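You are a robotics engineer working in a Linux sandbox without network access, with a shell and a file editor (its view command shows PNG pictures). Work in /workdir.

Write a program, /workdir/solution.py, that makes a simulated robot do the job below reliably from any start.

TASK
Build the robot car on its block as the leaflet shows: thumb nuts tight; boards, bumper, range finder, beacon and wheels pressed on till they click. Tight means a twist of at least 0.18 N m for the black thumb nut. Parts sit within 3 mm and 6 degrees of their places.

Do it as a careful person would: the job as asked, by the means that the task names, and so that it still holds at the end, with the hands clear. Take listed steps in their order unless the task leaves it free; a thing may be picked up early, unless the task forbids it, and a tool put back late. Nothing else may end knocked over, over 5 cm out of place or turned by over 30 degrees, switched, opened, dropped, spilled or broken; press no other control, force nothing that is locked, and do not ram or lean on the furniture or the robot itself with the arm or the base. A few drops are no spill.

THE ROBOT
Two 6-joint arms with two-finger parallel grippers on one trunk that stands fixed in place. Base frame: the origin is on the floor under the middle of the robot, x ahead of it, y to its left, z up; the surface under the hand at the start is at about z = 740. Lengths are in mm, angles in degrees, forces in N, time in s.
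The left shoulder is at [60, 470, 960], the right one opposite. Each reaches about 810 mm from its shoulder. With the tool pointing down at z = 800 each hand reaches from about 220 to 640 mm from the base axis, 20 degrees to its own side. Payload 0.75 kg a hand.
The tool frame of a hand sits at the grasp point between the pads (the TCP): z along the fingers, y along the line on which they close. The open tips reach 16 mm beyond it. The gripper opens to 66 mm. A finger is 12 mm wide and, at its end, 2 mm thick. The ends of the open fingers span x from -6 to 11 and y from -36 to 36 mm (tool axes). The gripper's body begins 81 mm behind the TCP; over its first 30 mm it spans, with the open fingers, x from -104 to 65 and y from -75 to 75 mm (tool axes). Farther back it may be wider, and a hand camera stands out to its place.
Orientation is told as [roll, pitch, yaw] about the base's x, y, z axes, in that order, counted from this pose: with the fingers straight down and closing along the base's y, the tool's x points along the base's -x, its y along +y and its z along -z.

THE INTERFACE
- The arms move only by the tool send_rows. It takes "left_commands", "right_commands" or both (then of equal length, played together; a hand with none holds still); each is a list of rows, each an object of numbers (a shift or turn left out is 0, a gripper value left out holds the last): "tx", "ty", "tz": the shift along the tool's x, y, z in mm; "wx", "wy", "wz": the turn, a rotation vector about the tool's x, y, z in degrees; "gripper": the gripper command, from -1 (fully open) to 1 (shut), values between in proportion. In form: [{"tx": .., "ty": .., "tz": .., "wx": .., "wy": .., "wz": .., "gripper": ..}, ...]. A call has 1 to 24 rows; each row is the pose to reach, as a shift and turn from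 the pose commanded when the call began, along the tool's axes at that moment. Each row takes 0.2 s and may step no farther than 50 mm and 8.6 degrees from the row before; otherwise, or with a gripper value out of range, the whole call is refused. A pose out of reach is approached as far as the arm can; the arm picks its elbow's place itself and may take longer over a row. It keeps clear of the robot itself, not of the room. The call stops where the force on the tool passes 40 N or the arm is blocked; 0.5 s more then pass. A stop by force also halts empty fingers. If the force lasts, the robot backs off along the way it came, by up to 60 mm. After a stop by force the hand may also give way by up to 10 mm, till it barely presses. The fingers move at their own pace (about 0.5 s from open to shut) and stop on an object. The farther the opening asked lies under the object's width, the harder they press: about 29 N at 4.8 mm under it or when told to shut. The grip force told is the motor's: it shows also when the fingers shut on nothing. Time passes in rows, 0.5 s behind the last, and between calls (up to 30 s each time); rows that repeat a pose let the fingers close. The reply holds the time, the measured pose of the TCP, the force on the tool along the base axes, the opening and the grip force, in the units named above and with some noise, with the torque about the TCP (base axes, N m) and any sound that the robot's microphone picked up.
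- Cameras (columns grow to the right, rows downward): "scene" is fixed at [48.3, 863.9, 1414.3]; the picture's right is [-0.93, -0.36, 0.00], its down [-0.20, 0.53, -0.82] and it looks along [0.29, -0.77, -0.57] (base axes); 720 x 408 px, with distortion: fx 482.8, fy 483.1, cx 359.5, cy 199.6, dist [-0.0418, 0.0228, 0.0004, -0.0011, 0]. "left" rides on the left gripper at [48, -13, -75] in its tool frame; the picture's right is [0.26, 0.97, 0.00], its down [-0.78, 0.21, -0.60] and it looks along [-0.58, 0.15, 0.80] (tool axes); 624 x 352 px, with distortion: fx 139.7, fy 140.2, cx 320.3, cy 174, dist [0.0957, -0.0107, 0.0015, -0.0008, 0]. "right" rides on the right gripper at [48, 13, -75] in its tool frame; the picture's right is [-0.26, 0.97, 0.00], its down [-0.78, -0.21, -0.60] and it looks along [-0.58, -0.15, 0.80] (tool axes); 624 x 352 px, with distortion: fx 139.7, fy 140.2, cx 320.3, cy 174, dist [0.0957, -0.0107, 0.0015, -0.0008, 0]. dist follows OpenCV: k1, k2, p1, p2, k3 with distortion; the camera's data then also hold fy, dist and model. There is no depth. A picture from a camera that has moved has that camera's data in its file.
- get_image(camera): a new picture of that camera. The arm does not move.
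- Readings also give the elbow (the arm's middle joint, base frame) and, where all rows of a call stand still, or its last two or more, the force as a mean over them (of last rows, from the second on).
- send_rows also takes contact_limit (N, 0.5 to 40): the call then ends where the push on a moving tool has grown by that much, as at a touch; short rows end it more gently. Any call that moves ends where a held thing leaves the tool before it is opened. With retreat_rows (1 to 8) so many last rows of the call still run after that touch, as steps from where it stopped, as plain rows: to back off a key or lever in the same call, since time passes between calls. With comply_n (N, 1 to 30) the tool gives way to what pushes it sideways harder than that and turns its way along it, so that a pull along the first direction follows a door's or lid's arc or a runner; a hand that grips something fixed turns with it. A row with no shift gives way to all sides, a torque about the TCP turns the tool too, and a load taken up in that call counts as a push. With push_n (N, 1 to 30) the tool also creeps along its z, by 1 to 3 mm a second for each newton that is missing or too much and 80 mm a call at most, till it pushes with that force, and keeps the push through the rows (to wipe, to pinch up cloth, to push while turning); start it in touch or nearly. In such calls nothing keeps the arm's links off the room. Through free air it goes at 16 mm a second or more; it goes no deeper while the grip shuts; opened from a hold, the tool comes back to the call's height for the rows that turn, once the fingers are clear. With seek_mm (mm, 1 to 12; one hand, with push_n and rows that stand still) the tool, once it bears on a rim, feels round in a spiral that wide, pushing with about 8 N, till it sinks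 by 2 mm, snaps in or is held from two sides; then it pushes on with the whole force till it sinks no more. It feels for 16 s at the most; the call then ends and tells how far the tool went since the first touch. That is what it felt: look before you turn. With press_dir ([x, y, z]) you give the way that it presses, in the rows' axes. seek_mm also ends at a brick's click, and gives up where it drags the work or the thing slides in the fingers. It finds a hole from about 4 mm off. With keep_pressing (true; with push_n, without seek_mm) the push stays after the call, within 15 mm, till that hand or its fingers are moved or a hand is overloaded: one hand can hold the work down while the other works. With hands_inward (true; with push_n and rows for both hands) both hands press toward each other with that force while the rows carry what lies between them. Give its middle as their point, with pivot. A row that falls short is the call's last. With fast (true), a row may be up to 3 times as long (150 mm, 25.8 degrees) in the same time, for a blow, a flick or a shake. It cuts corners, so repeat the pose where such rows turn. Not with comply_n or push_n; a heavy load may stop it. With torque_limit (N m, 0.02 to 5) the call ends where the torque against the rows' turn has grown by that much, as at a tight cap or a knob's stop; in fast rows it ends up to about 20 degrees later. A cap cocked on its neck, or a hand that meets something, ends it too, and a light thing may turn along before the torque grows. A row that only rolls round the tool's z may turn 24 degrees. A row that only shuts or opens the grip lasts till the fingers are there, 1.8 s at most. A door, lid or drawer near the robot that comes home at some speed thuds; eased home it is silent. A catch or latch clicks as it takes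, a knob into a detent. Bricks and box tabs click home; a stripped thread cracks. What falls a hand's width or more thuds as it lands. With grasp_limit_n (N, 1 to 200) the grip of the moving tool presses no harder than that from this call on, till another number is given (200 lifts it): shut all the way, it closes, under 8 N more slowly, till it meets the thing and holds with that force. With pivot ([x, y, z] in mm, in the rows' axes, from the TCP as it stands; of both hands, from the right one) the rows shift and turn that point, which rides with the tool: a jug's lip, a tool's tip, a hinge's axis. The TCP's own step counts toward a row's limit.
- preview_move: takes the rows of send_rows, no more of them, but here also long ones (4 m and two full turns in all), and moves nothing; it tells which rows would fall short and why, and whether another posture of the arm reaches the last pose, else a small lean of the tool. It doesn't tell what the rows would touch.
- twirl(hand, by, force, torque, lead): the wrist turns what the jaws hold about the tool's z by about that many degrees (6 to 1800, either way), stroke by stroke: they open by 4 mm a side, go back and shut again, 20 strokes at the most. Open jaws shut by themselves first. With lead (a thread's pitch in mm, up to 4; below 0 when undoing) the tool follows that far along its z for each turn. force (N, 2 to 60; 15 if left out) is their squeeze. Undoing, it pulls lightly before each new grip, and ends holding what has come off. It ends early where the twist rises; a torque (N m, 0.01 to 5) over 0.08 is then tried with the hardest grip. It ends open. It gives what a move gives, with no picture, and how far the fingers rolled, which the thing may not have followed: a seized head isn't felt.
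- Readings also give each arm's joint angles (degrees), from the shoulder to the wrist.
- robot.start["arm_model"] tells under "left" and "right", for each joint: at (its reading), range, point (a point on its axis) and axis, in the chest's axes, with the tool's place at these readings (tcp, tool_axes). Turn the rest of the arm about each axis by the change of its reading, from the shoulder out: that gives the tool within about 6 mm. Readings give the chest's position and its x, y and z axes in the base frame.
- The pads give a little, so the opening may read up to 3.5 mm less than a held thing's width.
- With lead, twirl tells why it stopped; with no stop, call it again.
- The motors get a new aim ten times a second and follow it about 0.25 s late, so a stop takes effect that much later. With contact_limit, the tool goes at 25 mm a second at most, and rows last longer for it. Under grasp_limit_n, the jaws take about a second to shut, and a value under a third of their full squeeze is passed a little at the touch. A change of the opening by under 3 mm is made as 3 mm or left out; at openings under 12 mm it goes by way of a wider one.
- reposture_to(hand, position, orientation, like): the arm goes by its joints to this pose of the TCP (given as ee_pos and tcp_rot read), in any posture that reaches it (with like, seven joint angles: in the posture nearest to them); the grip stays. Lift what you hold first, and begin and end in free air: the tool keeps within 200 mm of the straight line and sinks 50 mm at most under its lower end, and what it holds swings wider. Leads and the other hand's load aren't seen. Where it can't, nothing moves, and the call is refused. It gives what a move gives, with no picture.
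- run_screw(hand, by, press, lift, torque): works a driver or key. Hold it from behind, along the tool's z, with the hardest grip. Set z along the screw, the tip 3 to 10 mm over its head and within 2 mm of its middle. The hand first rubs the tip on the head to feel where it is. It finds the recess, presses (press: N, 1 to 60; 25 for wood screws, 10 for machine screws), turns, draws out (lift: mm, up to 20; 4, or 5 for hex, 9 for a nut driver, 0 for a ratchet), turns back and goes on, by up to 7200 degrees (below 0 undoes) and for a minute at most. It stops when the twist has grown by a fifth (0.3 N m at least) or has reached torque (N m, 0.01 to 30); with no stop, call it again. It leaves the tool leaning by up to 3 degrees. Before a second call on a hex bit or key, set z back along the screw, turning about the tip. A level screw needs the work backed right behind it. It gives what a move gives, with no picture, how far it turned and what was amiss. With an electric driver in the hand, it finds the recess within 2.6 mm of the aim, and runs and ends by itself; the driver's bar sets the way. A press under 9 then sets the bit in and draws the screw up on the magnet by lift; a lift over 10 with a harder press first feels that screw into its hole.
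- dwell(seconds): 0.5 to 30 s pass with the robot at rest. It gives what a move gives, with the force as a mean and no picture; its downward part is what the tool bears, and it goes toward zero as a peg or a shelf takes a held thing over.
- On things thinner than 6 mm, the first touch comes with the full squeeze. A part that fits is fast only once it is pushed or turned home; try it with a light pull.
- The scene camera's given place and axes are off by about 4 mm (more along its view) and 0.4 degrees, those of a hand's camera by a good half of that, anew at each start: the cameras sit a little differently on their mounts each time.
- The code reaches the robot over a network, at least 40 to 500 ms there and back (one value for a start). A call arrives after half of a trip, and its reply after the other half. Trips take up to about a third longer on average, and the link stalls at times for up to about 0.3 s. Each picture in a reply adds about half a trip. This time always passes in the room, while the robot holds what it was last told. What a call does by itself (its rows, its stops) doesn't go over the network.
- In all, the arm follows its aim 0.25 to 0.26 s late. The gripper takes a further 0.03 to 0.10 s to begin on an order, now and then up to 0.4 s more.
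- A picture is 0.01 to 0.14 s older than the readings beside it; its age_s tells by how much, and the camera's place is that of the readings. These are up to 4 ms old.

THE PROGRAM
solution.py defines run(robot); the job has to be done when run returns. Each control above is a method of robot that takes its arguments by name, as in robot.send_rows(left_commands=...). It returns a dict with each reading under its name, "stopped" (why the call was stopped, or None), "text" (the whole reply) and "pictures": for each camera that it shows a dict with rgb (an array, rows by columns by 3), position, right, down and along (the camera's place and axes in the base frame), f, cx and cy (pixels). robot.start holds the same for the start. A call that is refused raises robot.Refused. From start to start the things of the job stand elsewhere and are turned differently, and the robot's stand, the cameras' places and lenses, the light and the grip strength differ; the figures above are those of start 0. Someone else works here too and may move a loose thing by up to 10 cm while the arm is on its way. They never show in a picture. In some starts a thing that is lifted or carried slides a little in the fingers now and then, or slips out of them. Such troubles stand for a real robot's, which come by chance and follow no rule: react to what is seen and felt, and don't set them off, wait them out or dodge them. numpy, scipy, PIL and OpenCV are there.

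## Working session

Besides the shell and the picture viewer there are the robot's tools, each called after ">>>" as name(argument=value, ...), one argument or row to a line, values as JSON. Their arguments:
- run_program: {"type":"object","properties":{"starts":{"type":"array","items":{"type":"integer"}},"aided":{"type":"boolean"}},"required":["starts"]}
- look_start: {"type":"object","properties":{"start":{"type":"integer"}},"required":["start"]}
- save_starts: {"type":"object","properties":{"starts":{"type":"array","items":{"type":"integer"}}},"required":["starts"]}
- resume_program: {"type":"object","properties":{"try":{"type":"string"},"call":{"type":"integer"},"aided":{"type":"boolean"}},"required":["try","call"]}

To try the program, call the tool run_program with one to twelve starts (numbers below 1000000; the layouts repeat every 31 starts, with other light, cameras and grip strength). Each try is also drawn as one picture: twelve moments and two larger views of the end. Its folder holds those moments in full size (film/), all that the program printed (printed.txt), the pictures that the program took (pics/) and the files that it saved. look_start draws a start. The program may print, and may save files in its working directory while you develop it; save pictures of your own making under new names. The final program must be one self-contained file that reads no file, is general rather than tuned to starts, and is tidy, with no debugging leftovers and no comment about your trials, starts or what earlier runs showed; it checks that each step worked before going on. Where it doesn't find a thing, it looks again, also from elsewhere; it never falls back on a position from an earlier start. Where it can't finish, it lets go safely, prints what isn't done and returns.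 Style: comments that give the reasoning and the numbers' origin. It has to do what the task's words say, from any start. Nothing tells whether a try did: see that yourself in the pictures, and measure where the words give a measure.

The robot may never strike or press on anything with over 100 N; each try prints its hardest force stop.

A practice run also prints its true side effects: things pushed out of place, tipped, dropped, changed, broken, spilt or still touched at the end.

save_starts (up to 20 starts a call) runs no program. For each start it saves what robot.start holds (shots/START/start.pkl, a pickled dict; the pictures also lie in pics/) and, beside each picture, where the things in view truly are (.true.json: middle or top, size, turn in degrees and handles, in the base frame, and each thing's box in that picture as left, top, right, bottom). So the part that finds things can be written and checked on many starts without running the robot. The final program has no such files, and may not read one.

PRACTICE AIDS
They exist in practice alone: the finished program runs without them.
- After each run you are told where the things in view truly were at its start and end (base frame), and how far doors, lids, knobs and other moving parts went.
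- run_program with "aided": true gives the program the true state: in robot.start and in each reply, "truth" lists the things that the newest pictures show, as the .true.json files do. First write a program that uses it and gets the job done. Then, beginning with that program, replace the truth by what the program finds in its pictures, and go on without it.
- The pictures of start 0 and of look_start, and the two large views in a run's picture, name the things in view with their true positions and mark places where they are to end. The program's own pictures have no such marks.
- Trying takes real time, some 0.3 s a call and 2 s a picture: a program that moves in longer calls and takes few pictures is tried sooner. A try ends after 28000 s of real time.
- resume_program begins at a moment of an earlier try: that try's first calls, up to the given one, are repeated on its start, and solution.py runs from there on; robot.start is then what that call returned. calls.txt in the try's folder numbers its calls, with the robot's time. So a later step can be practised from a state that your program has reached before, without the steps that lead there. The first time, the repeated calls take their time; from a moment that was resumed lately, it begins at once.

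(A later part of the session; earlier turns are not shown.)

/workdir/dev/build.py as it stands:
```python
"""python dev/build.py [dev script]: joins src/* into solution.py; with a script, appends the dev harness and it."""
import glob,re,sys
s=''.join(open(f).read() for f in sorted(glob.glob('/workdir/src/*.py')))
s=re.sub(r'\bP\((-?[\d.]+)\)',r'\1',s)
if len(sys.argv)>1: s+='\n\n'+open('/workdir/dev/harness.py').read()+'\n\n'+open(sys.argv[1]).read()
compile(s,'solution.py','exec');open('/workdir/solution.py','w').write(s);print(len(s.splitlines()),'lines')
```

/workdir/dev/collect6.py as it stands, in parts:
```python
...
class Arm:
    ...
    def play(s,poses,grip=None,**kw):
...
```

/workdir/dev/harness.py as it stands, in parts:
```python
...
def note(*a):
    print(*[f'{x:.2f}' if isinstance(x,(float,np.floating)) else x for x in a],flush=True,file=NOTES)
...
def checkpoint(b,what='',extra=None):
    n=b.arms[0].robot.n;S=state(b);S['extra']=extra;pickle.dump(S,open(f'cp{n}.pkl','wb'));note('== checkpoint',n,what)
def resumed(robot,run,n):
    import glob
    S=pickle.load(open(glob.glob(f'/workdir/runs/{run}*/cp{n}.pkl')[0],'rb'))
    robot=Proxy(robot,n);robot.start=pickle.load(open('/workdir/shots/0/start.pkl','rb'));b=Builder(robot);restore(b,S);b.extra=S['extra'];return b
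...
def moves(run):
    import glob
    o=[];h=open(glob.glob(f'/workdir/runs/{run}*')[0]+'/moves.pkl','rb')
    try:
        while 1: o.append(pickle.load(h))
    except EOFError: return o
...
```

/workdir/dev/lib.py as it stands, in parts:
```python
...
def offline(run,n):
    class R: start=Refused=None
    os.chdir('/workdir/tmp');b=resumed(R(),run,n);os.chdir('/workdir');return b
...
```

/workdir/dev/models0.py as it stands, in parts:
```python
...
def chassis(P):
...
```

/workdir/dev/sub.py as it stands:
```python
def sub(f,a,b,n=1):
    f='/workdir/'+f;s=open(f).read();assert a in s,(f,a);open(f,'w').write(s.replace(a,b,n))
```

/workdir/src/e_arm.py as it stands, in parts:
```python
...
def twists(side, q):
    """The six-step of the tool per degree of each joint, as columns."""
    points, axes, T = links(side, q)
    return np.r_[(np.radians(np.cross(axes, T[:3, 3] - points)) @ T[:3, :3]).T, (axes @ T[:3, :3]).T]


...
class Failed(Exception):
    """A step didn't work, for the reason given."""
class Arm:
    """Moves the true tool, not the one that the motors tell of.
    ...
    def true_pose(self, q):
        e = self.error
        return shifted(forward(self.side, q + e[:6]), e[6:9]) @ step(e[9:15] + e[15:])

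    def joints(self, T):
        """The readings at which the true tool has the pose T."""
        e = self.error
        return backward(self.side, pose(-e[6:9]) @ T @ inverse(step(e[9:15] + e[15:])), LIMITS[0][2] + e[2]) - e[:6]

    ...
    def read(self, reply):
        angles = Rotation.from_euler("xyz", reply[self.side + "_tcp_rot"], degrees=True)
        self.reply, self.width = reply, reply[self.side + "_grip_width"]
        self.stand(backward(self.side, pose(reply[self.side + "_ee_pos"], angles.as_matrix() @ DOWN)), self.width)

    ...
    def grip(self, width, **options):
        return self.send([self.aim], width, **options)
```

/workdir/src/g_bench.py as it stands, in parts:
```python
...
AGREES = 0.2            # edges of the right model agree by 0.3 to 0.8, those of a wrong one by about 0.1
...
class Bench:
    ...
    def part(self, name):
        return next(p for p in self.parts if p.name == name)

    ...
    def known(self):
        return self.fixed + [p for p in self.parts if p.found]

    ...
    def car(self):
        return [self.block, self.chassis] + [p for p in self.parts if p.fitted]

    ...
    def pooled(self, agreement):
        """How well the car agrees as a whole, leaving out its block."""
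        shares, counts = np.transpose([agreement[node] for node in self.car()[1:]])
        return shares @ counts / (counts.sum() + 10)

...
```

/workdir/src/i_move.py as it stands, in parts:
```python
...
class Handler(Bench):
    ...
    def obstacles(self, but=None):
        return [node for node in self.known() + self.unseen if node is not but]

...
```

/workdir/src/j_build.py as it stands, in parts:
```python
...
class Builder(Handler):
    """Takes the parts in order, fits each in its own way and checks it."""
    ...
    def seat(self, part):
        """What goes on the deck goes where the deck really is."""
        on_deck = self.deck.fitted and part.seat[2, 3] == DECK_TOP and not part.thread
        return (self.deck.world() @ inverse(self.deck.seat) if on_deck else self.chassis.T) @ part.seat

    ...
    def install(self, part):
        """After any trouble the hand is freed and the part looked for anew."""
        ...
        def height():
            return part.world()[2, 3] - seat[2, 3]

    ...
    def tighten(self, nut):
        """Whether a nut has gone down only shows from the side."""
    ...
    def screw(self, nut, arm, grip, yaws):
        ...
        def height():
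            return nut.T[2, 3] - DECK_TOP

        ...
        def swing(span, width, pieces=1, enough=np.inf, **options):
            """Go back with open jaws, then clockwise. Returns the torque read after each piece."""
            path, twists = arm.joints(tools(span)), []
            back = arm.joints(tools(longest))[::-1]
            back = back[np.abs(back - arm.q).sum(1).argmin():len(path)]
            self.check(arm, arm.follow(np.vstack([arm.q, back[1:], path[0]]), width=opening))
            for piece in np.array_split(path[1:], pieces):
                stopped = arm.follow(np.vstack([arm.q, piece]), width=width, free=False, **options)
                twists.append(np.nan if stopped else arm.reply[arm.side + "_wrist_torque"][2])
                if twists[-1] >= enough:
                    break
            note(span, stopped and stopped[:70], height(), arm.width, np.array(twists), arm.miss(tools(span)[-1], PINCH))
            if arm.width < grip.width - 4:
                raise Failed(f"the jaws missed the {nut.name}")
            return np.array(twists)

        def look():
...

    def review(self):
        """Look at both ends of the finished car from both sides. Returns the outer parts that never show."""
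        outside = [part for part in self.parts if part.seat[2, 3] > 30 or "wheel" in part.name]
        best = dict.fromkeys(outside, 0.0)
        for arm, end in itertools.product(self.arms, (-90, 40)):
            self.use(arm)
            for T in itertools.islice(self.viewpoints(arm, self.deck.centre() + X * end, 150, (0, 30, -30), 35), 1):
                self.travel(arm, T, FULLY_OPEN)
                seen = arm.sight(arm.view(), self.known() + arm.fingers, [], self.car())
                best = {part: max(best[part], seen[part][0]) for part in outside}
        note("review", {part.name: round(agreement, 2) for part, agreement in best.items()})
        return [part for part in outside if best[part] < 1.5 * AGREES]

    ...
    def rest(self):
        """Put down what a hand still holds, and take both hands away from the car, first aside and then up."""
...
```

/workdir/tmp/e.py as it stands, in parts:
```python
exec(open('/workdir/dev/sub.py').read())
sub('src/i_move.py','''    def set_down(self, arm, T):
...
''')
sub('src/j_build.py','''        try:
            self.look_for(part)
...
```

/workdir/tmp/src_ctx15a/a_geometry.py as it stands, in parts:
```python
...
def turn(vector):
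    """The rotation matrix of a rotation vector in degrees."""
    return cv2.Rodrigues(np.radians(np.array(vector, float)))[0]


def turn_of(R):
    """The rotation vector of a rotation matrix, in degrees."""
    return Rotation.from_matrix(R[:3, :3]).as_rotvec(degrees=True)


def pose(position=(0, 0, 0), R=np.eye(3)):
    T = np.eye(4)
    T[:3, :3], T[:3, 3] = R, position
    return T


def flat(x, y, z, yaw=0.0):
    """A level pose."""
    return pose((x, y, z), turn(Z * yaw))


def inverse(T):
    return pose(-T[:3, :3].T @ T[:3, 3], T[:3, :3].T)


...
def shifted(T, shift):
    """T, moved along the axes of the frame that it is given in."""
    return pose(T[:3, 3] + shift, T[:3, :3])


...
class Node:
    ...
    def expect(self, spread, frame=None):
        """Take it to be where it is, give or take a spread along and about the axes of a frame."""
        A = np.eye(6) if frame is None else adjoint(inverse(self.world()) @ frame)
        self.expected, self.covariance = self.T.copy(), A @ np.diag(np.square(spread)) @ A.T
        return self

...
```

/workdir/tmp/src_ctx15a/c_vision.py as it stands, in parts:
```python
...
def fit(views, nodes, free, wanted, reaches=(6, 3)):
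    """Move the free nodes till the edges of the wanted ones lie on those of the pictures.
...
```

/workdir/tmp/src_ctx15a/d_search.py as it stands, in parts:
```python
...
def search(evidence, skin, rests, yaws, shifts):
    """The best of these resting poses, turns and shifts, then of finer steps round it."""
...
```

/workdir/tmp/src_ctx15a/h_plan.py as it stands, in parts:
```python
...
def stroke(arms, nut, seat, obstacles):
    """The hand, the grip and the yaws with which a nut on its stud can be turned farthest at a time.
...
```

```bash
cd /workdir && cat > tmp/q.py <<'E'
exec(open('/workdir/dev/lib.py').read())
b=offline('073_start130',411);a=[x for x in b.arms if x.side=='left'][0]
M=[m for m in moves('073_start130') if m['n']>430]
nut=b.part('front nut');seat=b.seat(nut);arm,grip,yaws=stroke(b.arms,nut,seat,b.obstacles(nut))
k=[i for i,m in enumerate(M) if m['stopped']][0]
log=open('runs/073_start130/log.txt').read().split('#### ')
for m in M[k+55:k+86]:
    T=inverse(seat)@a.true_pose(m['q'])@inverse(grip.T);A=inverse(seat)@a.true_pose(m['aims'][-1])@inverse(grip.T)
    w=re.search(r'left_grip_width: ([\d.]+)',log[m['n']])[1]
    print(m['n'],w,T[:3,3].round(1),'tilt',np.degrees(T[:2,2]).round(1),'yaw',round(np.degrees(np.arctan2(T[1,0],T[0,0]))),'F',m['F'],'M',m['M'])
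E
python tmp/q.py
```

```text
540 24.8 [ 0.6  1.9 -0.4] tilt [-0.  -0.2] yaw -112 F [-18.7, 12.8, 0.7] M [-0.17, -0.22, 0.23]
541 24.8 [ 1.1  2.3 -0.4] tilt [-0.  -0.3] yaw -124 F [-21.6, 14.0, 0.8] M [-0.17, -0.2, 0.19]
542 31.8 [-1.2  0.6 -0.7] tilt [ 0.3 -0.1] yaw -88 F [16.6, -11.6, -5.0] M [0.03, 0.29, -0.13]
543 24.5 [ 0.4  0.8 -0.4] tilt [-0.  -0.3] yaw -100 F [-17.2, 9.8, -0.7] M [-0.04, -0.39, 0.14]
544 24.5 [ 0.9  1.  -0.2] tilt [-0.2 -0.4] yaw -112 F [-19.1, 12.4, -0.4] M [-0.02, -0.32, 0.18]
545 24.5 [ 2.2  0.4 -0.1] tilt [-0.1 -0.3] yaw -123 F [-8.7, 6.6, 0.7] M [-0.17, 0.05, 0.09]
546 31.5 [-0.6  0.7  0.5] tilt [-0.2  0. ] yaw -88 F [14.0, -10.1, -4.6] M [0.05, 0.12, -0.09]
547 24.1 [0.5 0.3 0.8] tilt [-0.2 -0.2] yaw -100 F [-16.4, 11.2, 0.1] M [-0.24, -0.19, 0.24]
548 24.1 [1.1 0.3 0.8] tilt [-0.2 -0.2] yaw -112 F [-18.2, 11.8, 1.0] M [-0.26, -0.12, 0.22]
549 24.1 [ 2.4 -0.2  0.6] tilt [-0.1 -0.2] yaw -123 F [-21.1, 14.1, 0.3] M [-0.29, -0.11, 0.24]
550 31.3 [-0.1  0.5 -1.6] tilt [-0.1  0. ] yaw -88 F [16.3, -11.8, -4.2] M [0.0, 0.27, -0.16]
551 24.5 [ 0.3  1.5 -1.2] tilt [-0.1 -0.1] yaw -100 F [-15.3, 9.2, -0.1] M [-0.11, -0.25, 0.17]
552 24.5 [ 1.1  1.8 -1.1] tilt [-0.1 -0.1] yaw -111 F [-18.4, 11.5, -0.9] M [-0.05, -0.23, 0.21]
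553 24.5 [ 1.8  2.  -1.1] tilt [-0.1 -0.2] yaw -123 F [-21.5, 14.0, -0.5] M [-0.18, -0.15, 0.19]
554 31.5 [-0.7  0.2 -0.6] tilt [-0.  0.] yaw -88 F [16.4, -11.5, -3.7] M [0.07, 0.28, -0.14]
555 24.7 [ 0.4 -0.4 -0.3] tilt [-0.1 -0.1] yaw -100 F [-16.2, 9.5, 0.1] M [-0.1, -0.23, 0.17]
556 24.7 [ 1.6 -0.6 -0.5] tilt [ 0.  -0.1] yaw -111 F [-18.4, 11.8, -0.1] M [-0.29, -0.11, 0.22]
557 24.7 [ 3.2  2.7 -0.2] tilt [-0.1 -0.4] yaw -123 F [-19.6, 13.0, 0.4] M [-0.14, -0.29, 0.32]
558 31.6 [ 0.2  0.1 -0.8] tilt [0.2 0. ] yaw -88 F [16.2, -11.2, -3.8] M [0.08, 0.28, -0.15]
559 24.8 [ 2.7  1.8 -0.9] tilt [-0.1 -0.3] yaw -99 F [-16.4, 10.7, -1.2] M [-0.15, -0.22, 0.23]
560 24.8 [ 3.8  2.3 -0.6] tilt [ 0.  -0.3] yaw -111 F [-17.5, 12.9, 0.9] M [-0.05, -0.22, 0.25]
561 25.0 [ 0.8  1.3 -2.5] tilt [ 0.8 -0.7] yaw -122 F [-21.7, 13.1, 0.2] M [-0.05, 0.23, 0.25]
562 31.5 [2.8 2.2 0.3] tilt [-0.4  0.3] yaw -88 F [19.2, -12.5, -4.9] M [-0.01, 0.26, -0.18]
563 23.8 [6.7 4.5 1.2] tilt [-0.1 -0.1] yaw -98 F [-13.1, 9.9, 0.9] M [-0.1, -0.2, 0.2]
564 23.6 [7.8 4.7 1. ] tilt [-0.2 -0.1] yaw -110 F [-14.6, 10.0, 0.3] M [-0.09, -0.33, 0.33]
565 23.3 [8.7 4.9 1.7] tilt [-0.4 -0.2] yaw -122 F [-16.7, 10.8, -0.4] M [-0.26, -0.25, 0.38]
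566 31.6 [-0.3 -2.4  2.2] tilt [-0.7  0.4] yaw -88 F [17.9, -12.9, -2.2] M [0.12, 0.13, -0.22]
567 0.0 [-1.1 -0.   0.1] tilt [ 0.1 -0.2] yaw -100 F [-14.6, 10.3, -0.2] M [-0.2, -0.16, 0.17]
568 0.0 [-0.3 -0.3 -0.3] tilt [ 0.4 -0.3] yaw -112 F [-17.4, 11.2, 0.9] M [-0.16, -0.21, 0.2]
569 0.0 [-0.5  0.1 -0.6] tilt [ 0.3 -0.2] yaw -123 F [-19.9, 13.3, -0.1] M [-0.19, -0.18, 0.18]
570 0.0 [-1.3  1.  -0.5] tilt [ 0.5 -0.5] yaw -123 F [14.1, -9.7, 0.0] M [0.11, 0.23, -0.15]
```

```bash
cd /workdir && cp -r src tmp/src_ctx16a && python - <<'E'
exec(open('dev/sub.py').read())
sub('src/j_build.py','''                if twists[-1] >= enough:
                    break
''','''                if twists[-1] >= enough:
                    break
                if enough < np.inf and height() < 0.4 and (angle := self.turned_along(arm, nut)):
                    arm.follow(arm.joints(np.array([arm.true_pose(arm.q) @ inverse(grip.T) @ flat(0, 0, 0, yaw) @ grip.T
                                                    for yaw in np.linspace(0, angle, 6)])), 0.3, free=False)
                    raise Failed(f"the car turned along with the {nut.name}")
''')
sub('src/j_build.py','''    def review(self):
''','''    def turned_along(self, arm, nut):
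        """By how many degrees the car has followed the nut, if by more than its play. Only the block's lips hold
        it against the twist, and a hand that is 2 mm off may tip it over them. At 28 degrees it would fall."""
        view, was, fits = arm.view(), self.chassis.T, []
        for angle in range(0, 25, 4):
            self.chassis.T = was @ nut.seat @ flat(0, 0, 0, -angle) @ inverse(nut.seat)
            self.chassis.expect((2, 2, 2, 2, 2, 2), was @ nut.seat)
            agreement = self.pooled(fit([view], self.known() + arm.fingers, [self.chassis], self.car())) 
            fits.append((agreement, turn_of(inverse(self.chassis.T) @ was)[2]))
            if agreement > 2 * AGREES:
                break
        self.chassis.T, (agreement, angle) = was, max(fits)
        note("along?", np.array(fits).ravel())
        return angle * (agreement > AGREES and angle > 3)

    def review(self):
''')
E
cat > tmp/t1.py <<'E'
PROVOKE=[0]
_follow=Arm.follow
def follow(a,path,*args,**kw):
    if PROVOKE[0] and kw.get('width')==0:
        path=np.array([path[0]]+[a.joints(shifted(a.true_pose(q),(0,PROVOKE[0],PROVOKE[0]*.5))) for q in path[1:]])
    return _follow(a,path,*args,**kw)
Arm.follow=follow
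_along=Builder.turned_along
def along(b,arm,nut):
    t=time.process_time();r=_along(b,arm,nut);note('   took',time.process_time()-t)
    tr=arm.robot.robot.get_image(camera='scene').get('truth');arm.robot.n+=1;tr=tr['things'] if isinstance(tr,dict) else tr
    note('   truth',[(x['centre'],x['yaw'],x.get('tilt')) for x in tr if 'deck' in x['name']])
    if not hasattr(b,'trip'): PROVOKE[0]=4
    if r: PROVOKE[0]=0;b.trip=1
    return r
Builder.turned_along=along
def run(robot):
    b=resumed(robot,'073_start130',411)
    nut=b.part('front nut');b.install(nut);checkpoint(b,'on')
    try: b.tighten(nut)
    except Failed as e: note('FAILED',e)
    checkpoint(b,'tight');b.rest()
E
python dev/build.py tmp/t1.py
```

```text
2867 lines
```

>>> resume_program(
  try="073_start130",
  call=411,
  aided=true,
)

```text
start 130: the program ran to its end; ended at 1263 s after 158 calls; force stops 0; side effects: none; picture: runs/074_start130/film.png
truly, at the start (base frame, mm): drive motor middle [662.0, 201.0, 751.0], turned -172.0 degrees; drive motor middle [607.0, -59.0, 751.0], turned -3.0 degrees; motor clamp middle [504.0, 213.0, 749.0], turned -55.0 degrees; cell pack middle [517.0, 330.0, 755.0], turned 46.0 degrees; short spacer middle [515.0, -46.0, 746.0], turned -110.0 degrees; long spacer middle [378.0, 178.0, 760.0], turned 81.0 degrees; car deck middle [512.0, -326.0, 771.0], turned -90.0 degrees; purple battery middle [571.0, 187.0, 763.0], turned -92.0 degrees; kit wheel middle [615.0, 270.0, 773.0], turned 101.0 degrees; kit wheel middle [703.0, -163.0, 773.0], turned 93.0 degrees; driver board middle [570.0, 402.0, 755.0], turned 93.0 degrees; bumper middle [653.0, 139.0, 750.0], turned 6.0 degrees; black thumb nut middle [416.0, -60.0,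 747.0], turned 28.0 degrees; black thumb nut middle [427.0, 258.0, 747.0], turned -111.0 degrees; kit breadboard middle [353.0, 82.0, 745.0], turned -45.0 degrees; controller board middle [509.0, -150.0, 750.0], turned -152.0 degrees
truly, at the end (base frame, mm): drive motor middle [619.0, 95.0, 795.0], turned 161.0 degrees; drive motor middle [619.0, 5.0, 795.0], turned 16.0 degrees; motor clamp middle [637.0, 50.0, 810.0], turned 91.0 degrees; cell pack middle [567.0, 50.0, 799.0], turned -90.0 degrees; car deck middle [562.0, 50.0, 835.0], turned -91.0 degrees; purple battery middle [571.0, 187.0, 763.0], turned -92.0 degrees; kit wheel middle [615.0, 270.0, 773.0], turned 101.0 degrees; kit wheel middle [703.0, -163.0, 773.0], turned 93.0 degrees; driver board middle [520.0, 50.0, 799.0], turned -90.0 degrees; bumper middle [457.0, 51.0, 794.0], turned -90.0 degrees; black thumb nut middle [486.0, 51.0, 835.0], turned -8.0 degrees; black thumb nut middle [427.0, 258.0, 747.0], turned -111.0 degrees; kit breadboard middle [353.0, 82.0, 745.0], turned -45.0 degrees; controller board middle [509.0, -150.0, 750.0], turned -152.0 degrees; range finder middle [341.0, -133.0, 749.0], turned 110.0 degrees; beacon middle [523.0, -236.0, 749.0], turned 142.0 degrees
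The front nut took a twist of 0.33 N m.
```

```bash
cd /workdir; sed -n '/^stroke/,$p' runs/074_start130/notes.txt | cut -c1-170 | grep -v "^160\|^car "
```

```text
stroke left 24.00 -324 -484 5.99
136.94 None 0.66 24.30 [0.15] [-0.47 -0.31  0.48]
36 None 0.28 31.30 [0.1  0.17 0.16] [ 0.42  0.56 -0.09]
36 None 0.28 31.30 [0.12 0.15 0.15] [-0.74  0.17  0.31]
along? [ 0.38  0.18  0.2   1.24  0.05  7.5   0.04 11.54  0.05 16.27  0.04 19.46  0.04 22.95]
   took 0.82
   truth [([562.0, 50.0, 835.0], -90.0, 0)]
along? [0.41 0.4 ]
   took 0.12
   truth [([561.0, 51.0, 835.0], -90.0, 0)]
along? [0.47 0.38]
   took 0.11
   truth [([561.0, 51.0, 835.0], -90.0, 0)]
36 None 0.28 24.50 [0.15 0.2  0.16] [ 1.1  -0.48 -0.58]
along? [0.4 0.5]
   took 0.13
   truth [([562.0, 51.0, 835.0], -90.0, 0)]
along? [0.41 0.46]
   took 0.12
   truth [([562.0, 51.0, 835.0], -90.0, 1)]
along? [0.47 0.28]
   took 0.11
   truth [([561.0, 51.0, 835.0], -90.0, 1)]
36 None 0.18 24.70 [0.16 0.2  0.15] [ 1.71 -0.59 -1.51]
along? [ 0.36  0.07  0.11  3.05  0.06  7.3   0.04 12.14  0.04 16.19  0.03 19.09  0.03 22.38]
   took 0.76
   truth [([561.0, 52.0, 836.0], -90.0, 1)]
along? [ 0.34  0.1   0.12  4.49  0.06  7.94  0.05 11.43  0.03 14.22  0.03 19.24  0.02 23.66]
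   took 0.81
   truth [([561.0, 52.0, 835.0], -90.0, 1)]
along? [ 0.33  0.08  0.13  3.69  0.09  7.91  0.05 11.77  0.04 14.87  0.03 19.49  0.02 22.9 ]
   took 0.64
   truth [([561.0, 52.0, 835.0], -90.0, 1)]
36 None 0.08 24.80 [ 0.2  -0.12  0.19] [ 2.65  0.43 -1.93]
along? [ 0.37  0.46  0.12  2.97  0.06  7.45  0.04 11.96  0.04 15.51  0.03 18.96  0.03 23.55]
   took 0.79
   truth [([561.0, 52.0, 836.0], -90.0, 1)]
along? [0.42 0.49]
   took 0.12
   truth [([561.0, 51.0, 835.0], -90.0, 1)]
36 None 0.00 24.70 [0.26 0.3  0.35] [ 0.83 -1.81  0.33]
36 None 0.00 24.50 [0.51] [ 1.12 -1.03 -0.32]
36 None 0.00 24.50 [0.39] [ 0.91 -2.39 -1.33]
36 None 0.00 24.30 [0.5] [-0.11 -3.38 -0.62]
36 None 0.00 24.30 [0.4] [ 0.62 -2.76 -0.53]
along? [ 0.39  0.89  0.17  2.55  0.06  7.25  0.04 12.04  0.04 16.09  0.04 19.38  0.04 24.96]
   took 0.78
   truth [([562.0, 50.0, 835.0], -91.0, 0)]
36 None 0.00 24.80 [0.25 0.48] [-0.4  -5.04 -0.36]
twists [0.18 0.34 0.22 0.33 0.23 0.31]
  #565 see 0.73/70 deck 0.62 tool [-1.5 -0.4 0.0 -0.1 0.0 -0.3] part [-0.2 -0.8 0.1 0.0 0.0 0.1]
placed front nut 0.73 else 0.74 [-0.81 -0.4   0.81] -0.00
== checkpoint 565 tight
```

```bash
cd /workdir && sed -i 's/if agreement > 2 \* AGREES:/if agreement > 1.5 * AGREES:/; s/self.car())) $/self.car()))/' src/j_build.py && python - <<'E'
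s=open('tmp/t1.py').read()
s=s.replace("a.joints(shifted(a.true_pose(q),(0,PROVOKE[0],PROVOKE[0]*.5)))","a.joints(pose(a.true_pose(q)[:3,3]+(0,2,2.5),turn(Y*-2.2)@a.true_pose(q)[:3,:3]))")
s=s.replace("if PROVOKE[0] and kw.get('width')==0:\n","if PROVOKE[0] and kw.get('width')==0 and a.width>28:\n        a.grip(0)\n")
open('tmp/t1.py','w').write(s)
E
sed -n 1,8p tmp/t1.py; python dev/build.py tmp/t1.py
```

```text
PROVOKE=[0]
_follow=Arm.follow
def follow(a,path,*args,**kw):
    if PROVOKE[0] and kw.get('width')==0 and a.width>28:
        a.grip(0)
        path=np.array([path[0]]+[a.joints(pose(a.true_pose(q)[:3,3]+(0,2,2.5),turn(Y*-2.2)@a.true_pose(q)[:3,:3])) for q in path[1:]])
    return _follow(a,path,*args,**kw)
Arm.follow=follow
2868 lines
```

```bash
cd /workdir && python - <<'E'
s=open('tmp/t1.py').read()
s=s.replace(" and a.width>28:\n        a.grip(0)\n",":\n        if a.width>28: a.grip(0)\n")
open('tmp/t1.py','w').write(s)
E
python dev/build.py tmp/t1.py
```

```text
2868 lines
```

>>> resume_program(
  try="073_start130",
  call=411,
  aided=true,
)

```text
start 130: the program ran to its end; ended at 1254 s after 158 calls; force stops 0; side effects: none; picture: runs/075_start130/film.png
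truly, at the start (base frame, mm): drive motor middle [662.0, 201.0, 751.0], turned -172.0 degrees; drive motor middle [607.0, -59.0, 751.0], turned -3.0 degrees; motor clamp middle [504.0, 213.0, 749.0], turned -55.0 degrees; cell pack middle [517.0, 330.0, 755.0], turned 46.0 degrees; short spacer middle [515.0, -46.0, 746.0], turned -110.0 degrees; long spacer middle [378.0, 178.0, 760.0], turned 81.0 degrees; car deck middle [512.0, -326.0, 771.0], turned -90.0 degrees; purple battery middle [571.0, 187.0, 763.0], turned -92.0 degrees; kit wheel middle [615.0, 270.0, 773.0], turned 101.0 degrees; kit wheel middle [703.0, -163.0, 773.0], turned 93.0 degrees; driver board middle [570.0, 402.0, 755.0], turned 93.0 degrees; bumper middle [653.0, 139.0, 750.0], turned 6.0 degrees; black thumb nut middle [416.0, -60.0, 747.0], turned 28.0 degrees; black thumb nut middle [427.0, 258.0, 747.0], turned -111.0 degrees; kit breadboard middle [353.0, 82.0, 745.0], turned -45.0 degrees; controller board middle [509.0, -150.0, 750.0], turned -152.0 degrees
truly, at the end (base frame, mm): drive motor middle [619.0, 95.0, 795.0], turned 155.0 degrees; drive motor middle [618.0, 5.0, 795.0], turned 18.0 degrees; motor clamp middle [637.0, 50.0, 810.0], turned 89.0 degrees; cell pack middle [566.0, 50.0, 799.0], turned -90.0 degrees; car deck middle [561.0, 50.0, 835.0], turned -91.0 degrees; purple battery middle [571.0, 187.0, 763.0], turned -92.0 degrees; kit wheel middle [615.0, 270.0, 773.0], turned 101.0 degrees; kit wheel middle [703.0, -163.0, 773.0], turned 93.0 degrees; driver board middle [521.0, 50.0, 799.0], turned -90.0 degrees; bumper middle [458.0, 51.0, 794.0], turned -90.0 degrees; black thumb nut middle [487.0, 50.0, 835.0], turned -5.0 degrees; black thumb nut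 middle [427.0, 258.0, 747.0], turned -111.0 degrees; kit breadboard middle [353.0, 82.0, 745.0], turned -45.0 degrees; controller board middle [509.0, -150.0, 750.0], turned -152.0 degrees; range finder middle [341.0, -133.0, 749.0], turned 110.0 degrees; beacon middle [523.0, -236.0, 749.0], turned 142.0 degrees
The front nut took a twist of 0.37 N m.
```

```bash
cd /workdir; sed -n '/^stroke/,$p' runs/075_start130/notes.txt | cut -c1-170 | grep -v "^160\|^car \|took"
```

```text
stroke left 24.00 -324 -484 5.98
133.17 None 0.65 24.50 [0.19] [-1.03 -0.51  1.16]
36 None 0.28 31.50 [0.14 0.12 0.11] [ 0.82 -0.32  1.19]
36 None 0.28 31.50 [0.09 0.16 0.17] [-0.66  0.44  1.1 ]
along? [0.4  0.43]
   truth [([562.0, 50.0, 835.0], -90.0, 0)]
along? [0.42 0.13]
   truth [([561.0, 51.0, 835.0], -90.0, 0)]
along? [0.48 0.07]
   truth [([561.0, 51.0, 835.0], -90.0, 0)]
36 None 0.28 24.30 [0.16 0.16 0.16] [ 1.36  0.17 -0.98]
along? [0.42 0.3 ]
   truth [([561.0, 51.0, 835.0], -90.0, 0)]
along? [0.43 0.29]
   truth [([561.0, 51.0, 835.0], -90.0, 0)]
along? [0.48 0.24]
   truth [([561.0, 51.0, 835.0], -90.0, 0)]
36 None 0.18 24.50 [0.11 0.03 0.17] [ 2.04  0.77 -0.36]
along? [0.38 0.22]
   truth [([561.0, 52.0, 835.0], -90.0, 1)]
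along? [0.43 0.28]
   truth [([561.0, 51.0, 835.0], -90.0, 0)]
along? [0.47 0.28]
   truth [([561.0, 51.0, 835.0], -90.0, 0)]
36 None 0.08 24.70 [0.16 0.18 0.17] [1.65 0.54 0.16]
along? [0.38 0.43]
   truth [([561.0, 51.0, 835.0], -90.0, 0)]
along? [0.41 0.36]
   truth [([561.0, 51.0, 835.0], -90.0, 0)]
along? [0.47 0.41]
   truth [([561.0, 51.0, 835.0], -90.0, 0)]
36 None 0.00 24.70 [ 0.2  -0.01  0.3 ] [ 1.16 -0.67 -1.57]
along? [0.38 0.72]
   truth [([561.0, 50.0, 835.0], -91.0, 0)]
along? [0.39 0.82]
   truth [([561.0, 50.0, 835.0], -91.0, 0)]
36 None 0.00 24.30 [0.25 0.33 0.55] [-0.73 -2.92  0.57]
36 None 0.00 24.50 [0.53] [ 0.85 -1.94  0.1 ]
36 None 0.00 24.50 [0.54] [ 0.55 -2.39 -1.09]
twists [0.13 0.38 0.36 0.37]
  #565 see 0.75/69 deck 0.57 tool [-1.8 -0.2 -0.1 -0.1 0.0 -0.3] part [0.2 -0.8 0.1 0.0 0.0 0.1]
placed front nut 0.76 else 0.75 [ 0.4  -0.98 -0.12] 0.00
== checkpoint 565 tight
```

```bash
cd /workdir && python - <<'E'
s=open('tmp/t1.py').read()
s=s.replace("+(0,2,2.5),turn(Y*-2.2)","+(5,7,6),turn(Y*-2.2)")
open('tmp/t1.py','w').write(s)
E
python dev/build.py tmp/t1.py
```

```text
2868 lines
```

>>> resume_program(
  try="073_start130",
  call=411,
  aided=true,
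)

```text
start 130: the program ran to its end; ended at 1320 s after 183 calls; force stops 0; side effects: none; picture: runs/076_start130/film.png
truly, at the start (base frame, mm): drive motor middle [662.0, 201.0, 751.0], turned -172.0 degrees; drive motor middle [607.0, -59.0, 751.0], turned -3.0 degrees; motor clamp middle [504.0, 213.0, 749.0], turned -55.0 degrees; cell pack middle [517.0, 330.0, 755.0], turned 46.0 degrees; short spacer middle [515.0, -46.0, 746.0], turned -110.0 degrees; long spacer middle [378.0, 178.0, 760.0], turned 81.0 degrees; car deck middle [512.0, -326.0, 771.0], turned -90.0 degrees; purple battery middle [571.0, 187.0, 763.0], turned -92.0 degrees; kit wheel middle [615.0, 270.0, 773.0], turned 101.0 degrees; kit wheel middle [703.0, -163.0, 773.0], turned 93.0 degrees; driver board middle [570.0, 402.0, 755.0], turned 93.0 degrees; bumper middle [653.0, 139.0, 750.0], turned 6.0 degrees; black thumb nut middle [416.0, -60.0, 747.0], turned 28.0 degrees; black thumb nut middle [427.0, 258.0, 747.0], turned -111.0 degrees; kit breadboard middle [353.0, 82.0, 745.0], turned -45.0 degrees; controller board middle [509.0, -150.0, 750.0], turned -152.0 degrees
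truly, at the end (base frame, mm): drive motor middle [619.0, 95.0, 795.0], turned 162.0 degrees; drive motor middle [619.0, 5.0, 795.0], turned 20.0 degrees; motor clamp middle [636.0, 49.0, 810.0], turned 90.0 degrees; cell pack middle [567.0, 50.0, 799.0], turned -90.0 degrees; car deck middle [562.0, 50.0, 835.0], turned -90.0 degrees; purple battery middle [571.0, 187.0, 763.0], turned -92.0 degrees; kit wheel middle [615.0, 270.0, 773.0], turned 101.0 degrees; kit wheel middle [703.0, -163.0, 773.0], turned 93.0 degrees; driver board middle [521.0, 50.0, 799.0], turned -90.0 degrees; bumper middle [458.0, 51.0, 794.0], turned -90.0 degrees; black thumb nut middle [487.0, 50.0, 835.0], turned -7.0 degrees; black thumb nut middle [427.0, 258.0, 747.0], turned -111.0 degrees; kit breadboard middle [353.0, 82.0, 745.0], turned -45.0 degrees; controller board middle [509.0, -150.0, 750.0], turned -152.0 degrees; range finder middle [341.0, -133.0, 749.0], turned 110.0 degrees; beacon middle [523.0, -236.0, 749.0], turned 142.0 degrees
Trouble: the car turned along with the front nut.
The front nut took a twist of 0.31 N m.
```

```bash
cd /workdir; sed -n '/^stroke/,$p' runs/076_start130/notes.txt | cut -c1-170 | grep -v "^160\|^car \|took"
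```

```text
stroke left 24.00 -324 -484 5.98
134.18 None 0.65 24.50 [0.18] [ 0.39 -0.85  0.3 ]
36 None 0.28 31.50 [0.05 0.16 0.14] [ 0.32 -0.29 -0.47]
36 None 0.28 31.50 [0.11 0.16 0.07] [-0.35  0.02 -0.87]
along? [ 0.36 -0.04]
   truth [([561.0, 50.0, 835.0], -90.0, 0)]
along? [ 0.38 -0.1 ]
   truth [([561.0, 53.0, 836.0], -90.0, 2)]
along? [ 0.49 -0.17]
   truth [([562.0, 52.0, 836.0], -90.0, 1)]
36 None 0.28 24.30 [0.14 0.18 0.16] [ 0.29 -1.49 -2.46]
along? [0.38 0.01]
   truth [([561.0, 53.0, 837.0], -90.0, 3)]
along? [0.44 0.04]
   truth [([561.0, 52.0, 837.0], -90.0, 2)]
along? [ 0.5  -0.01]
   truth [([561.0, 52.0, 837.0], -90.0, 2)]
36 None 0.18 24.50 [0.14 0.16 0.18] [ 1.6  -1.05 -2.53]
along? [ 0.42 -0.02]
   truth [([562.0, 53.0, 837.0], -90.0, 3)]
along? [ 0.47 -0.02]
   truth [([562.0, 53.0, 836.0], -90.0, 2)]
along? [0.5 0. ]
   truth [([562.0, 52.0, 837.0], -90.0, 2)]
36 None 0.08 24.70 [0.16 0.11 0.18] [ 2.3  -0.75 -3.36]
along? [0.42 0.53]
   truth [([562.0, 53.0, 837.0], -90.0, 3)]
36 None 0.00 24.80 [0.16 0.36] [ 1.08 -2.51 -3.18]
along? [0.41 0.86]
   truth [([562.0, 51.0, 837.0], -91.0, 2)]
along? [0.42 0.85]
   truth [([562.0, 51.0, 836.0], -91.0, 2)]
36 None 0.00 24.30 [0.27 0.17 0.54] [-1.78 -5.65 -1.89]
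along? [ 0.06  0.55  0.09  4.41  0.17  8.05  0.36 10.63]
   truth [([557.0, 37.0, 839.0], -101.0, 6)]
TROUBLE the car turned along with the front nut
chassis? [0.65 0.65 0.65] [-0.01  0.12 -0.03  0.22 -0.   -0.06] 
stroke left 24.00 -324 -484 0.00
36 None 0.00 30.90 [0.13 0.12 0.15] [ 0.74  0.22 -1.81]
36 None 0.00 30.90 [0.06 0.16 0.15] [-0.21  0.92 -1.99]
36 None 0.00 24.50 [0.42] [0.86 0.23 0.74]
36 None 0.00 24.30 [0.43] [ 0.56 -1.43 -0.25]
36 None 0.00 24.30 [0.47] [ 0.89 -1.79  0.05]
36 None 0.00 24.30 [0.49] [ 0.87  0.37 -0.74]
twists [0.26 0.27 0.31 0.33]
  #590 see 0.74/72 deck 0.67 tool [-0.8 -0.2 -0.3 -0.1 0.1 -0.2] part [-0.1 -0.2 0.0 0.0 0.0 -0.1]
placed front nut 0.74 else 0.75 [-0.24 -0.16  0.17] 0.00
== checkpoint 590 tight
```

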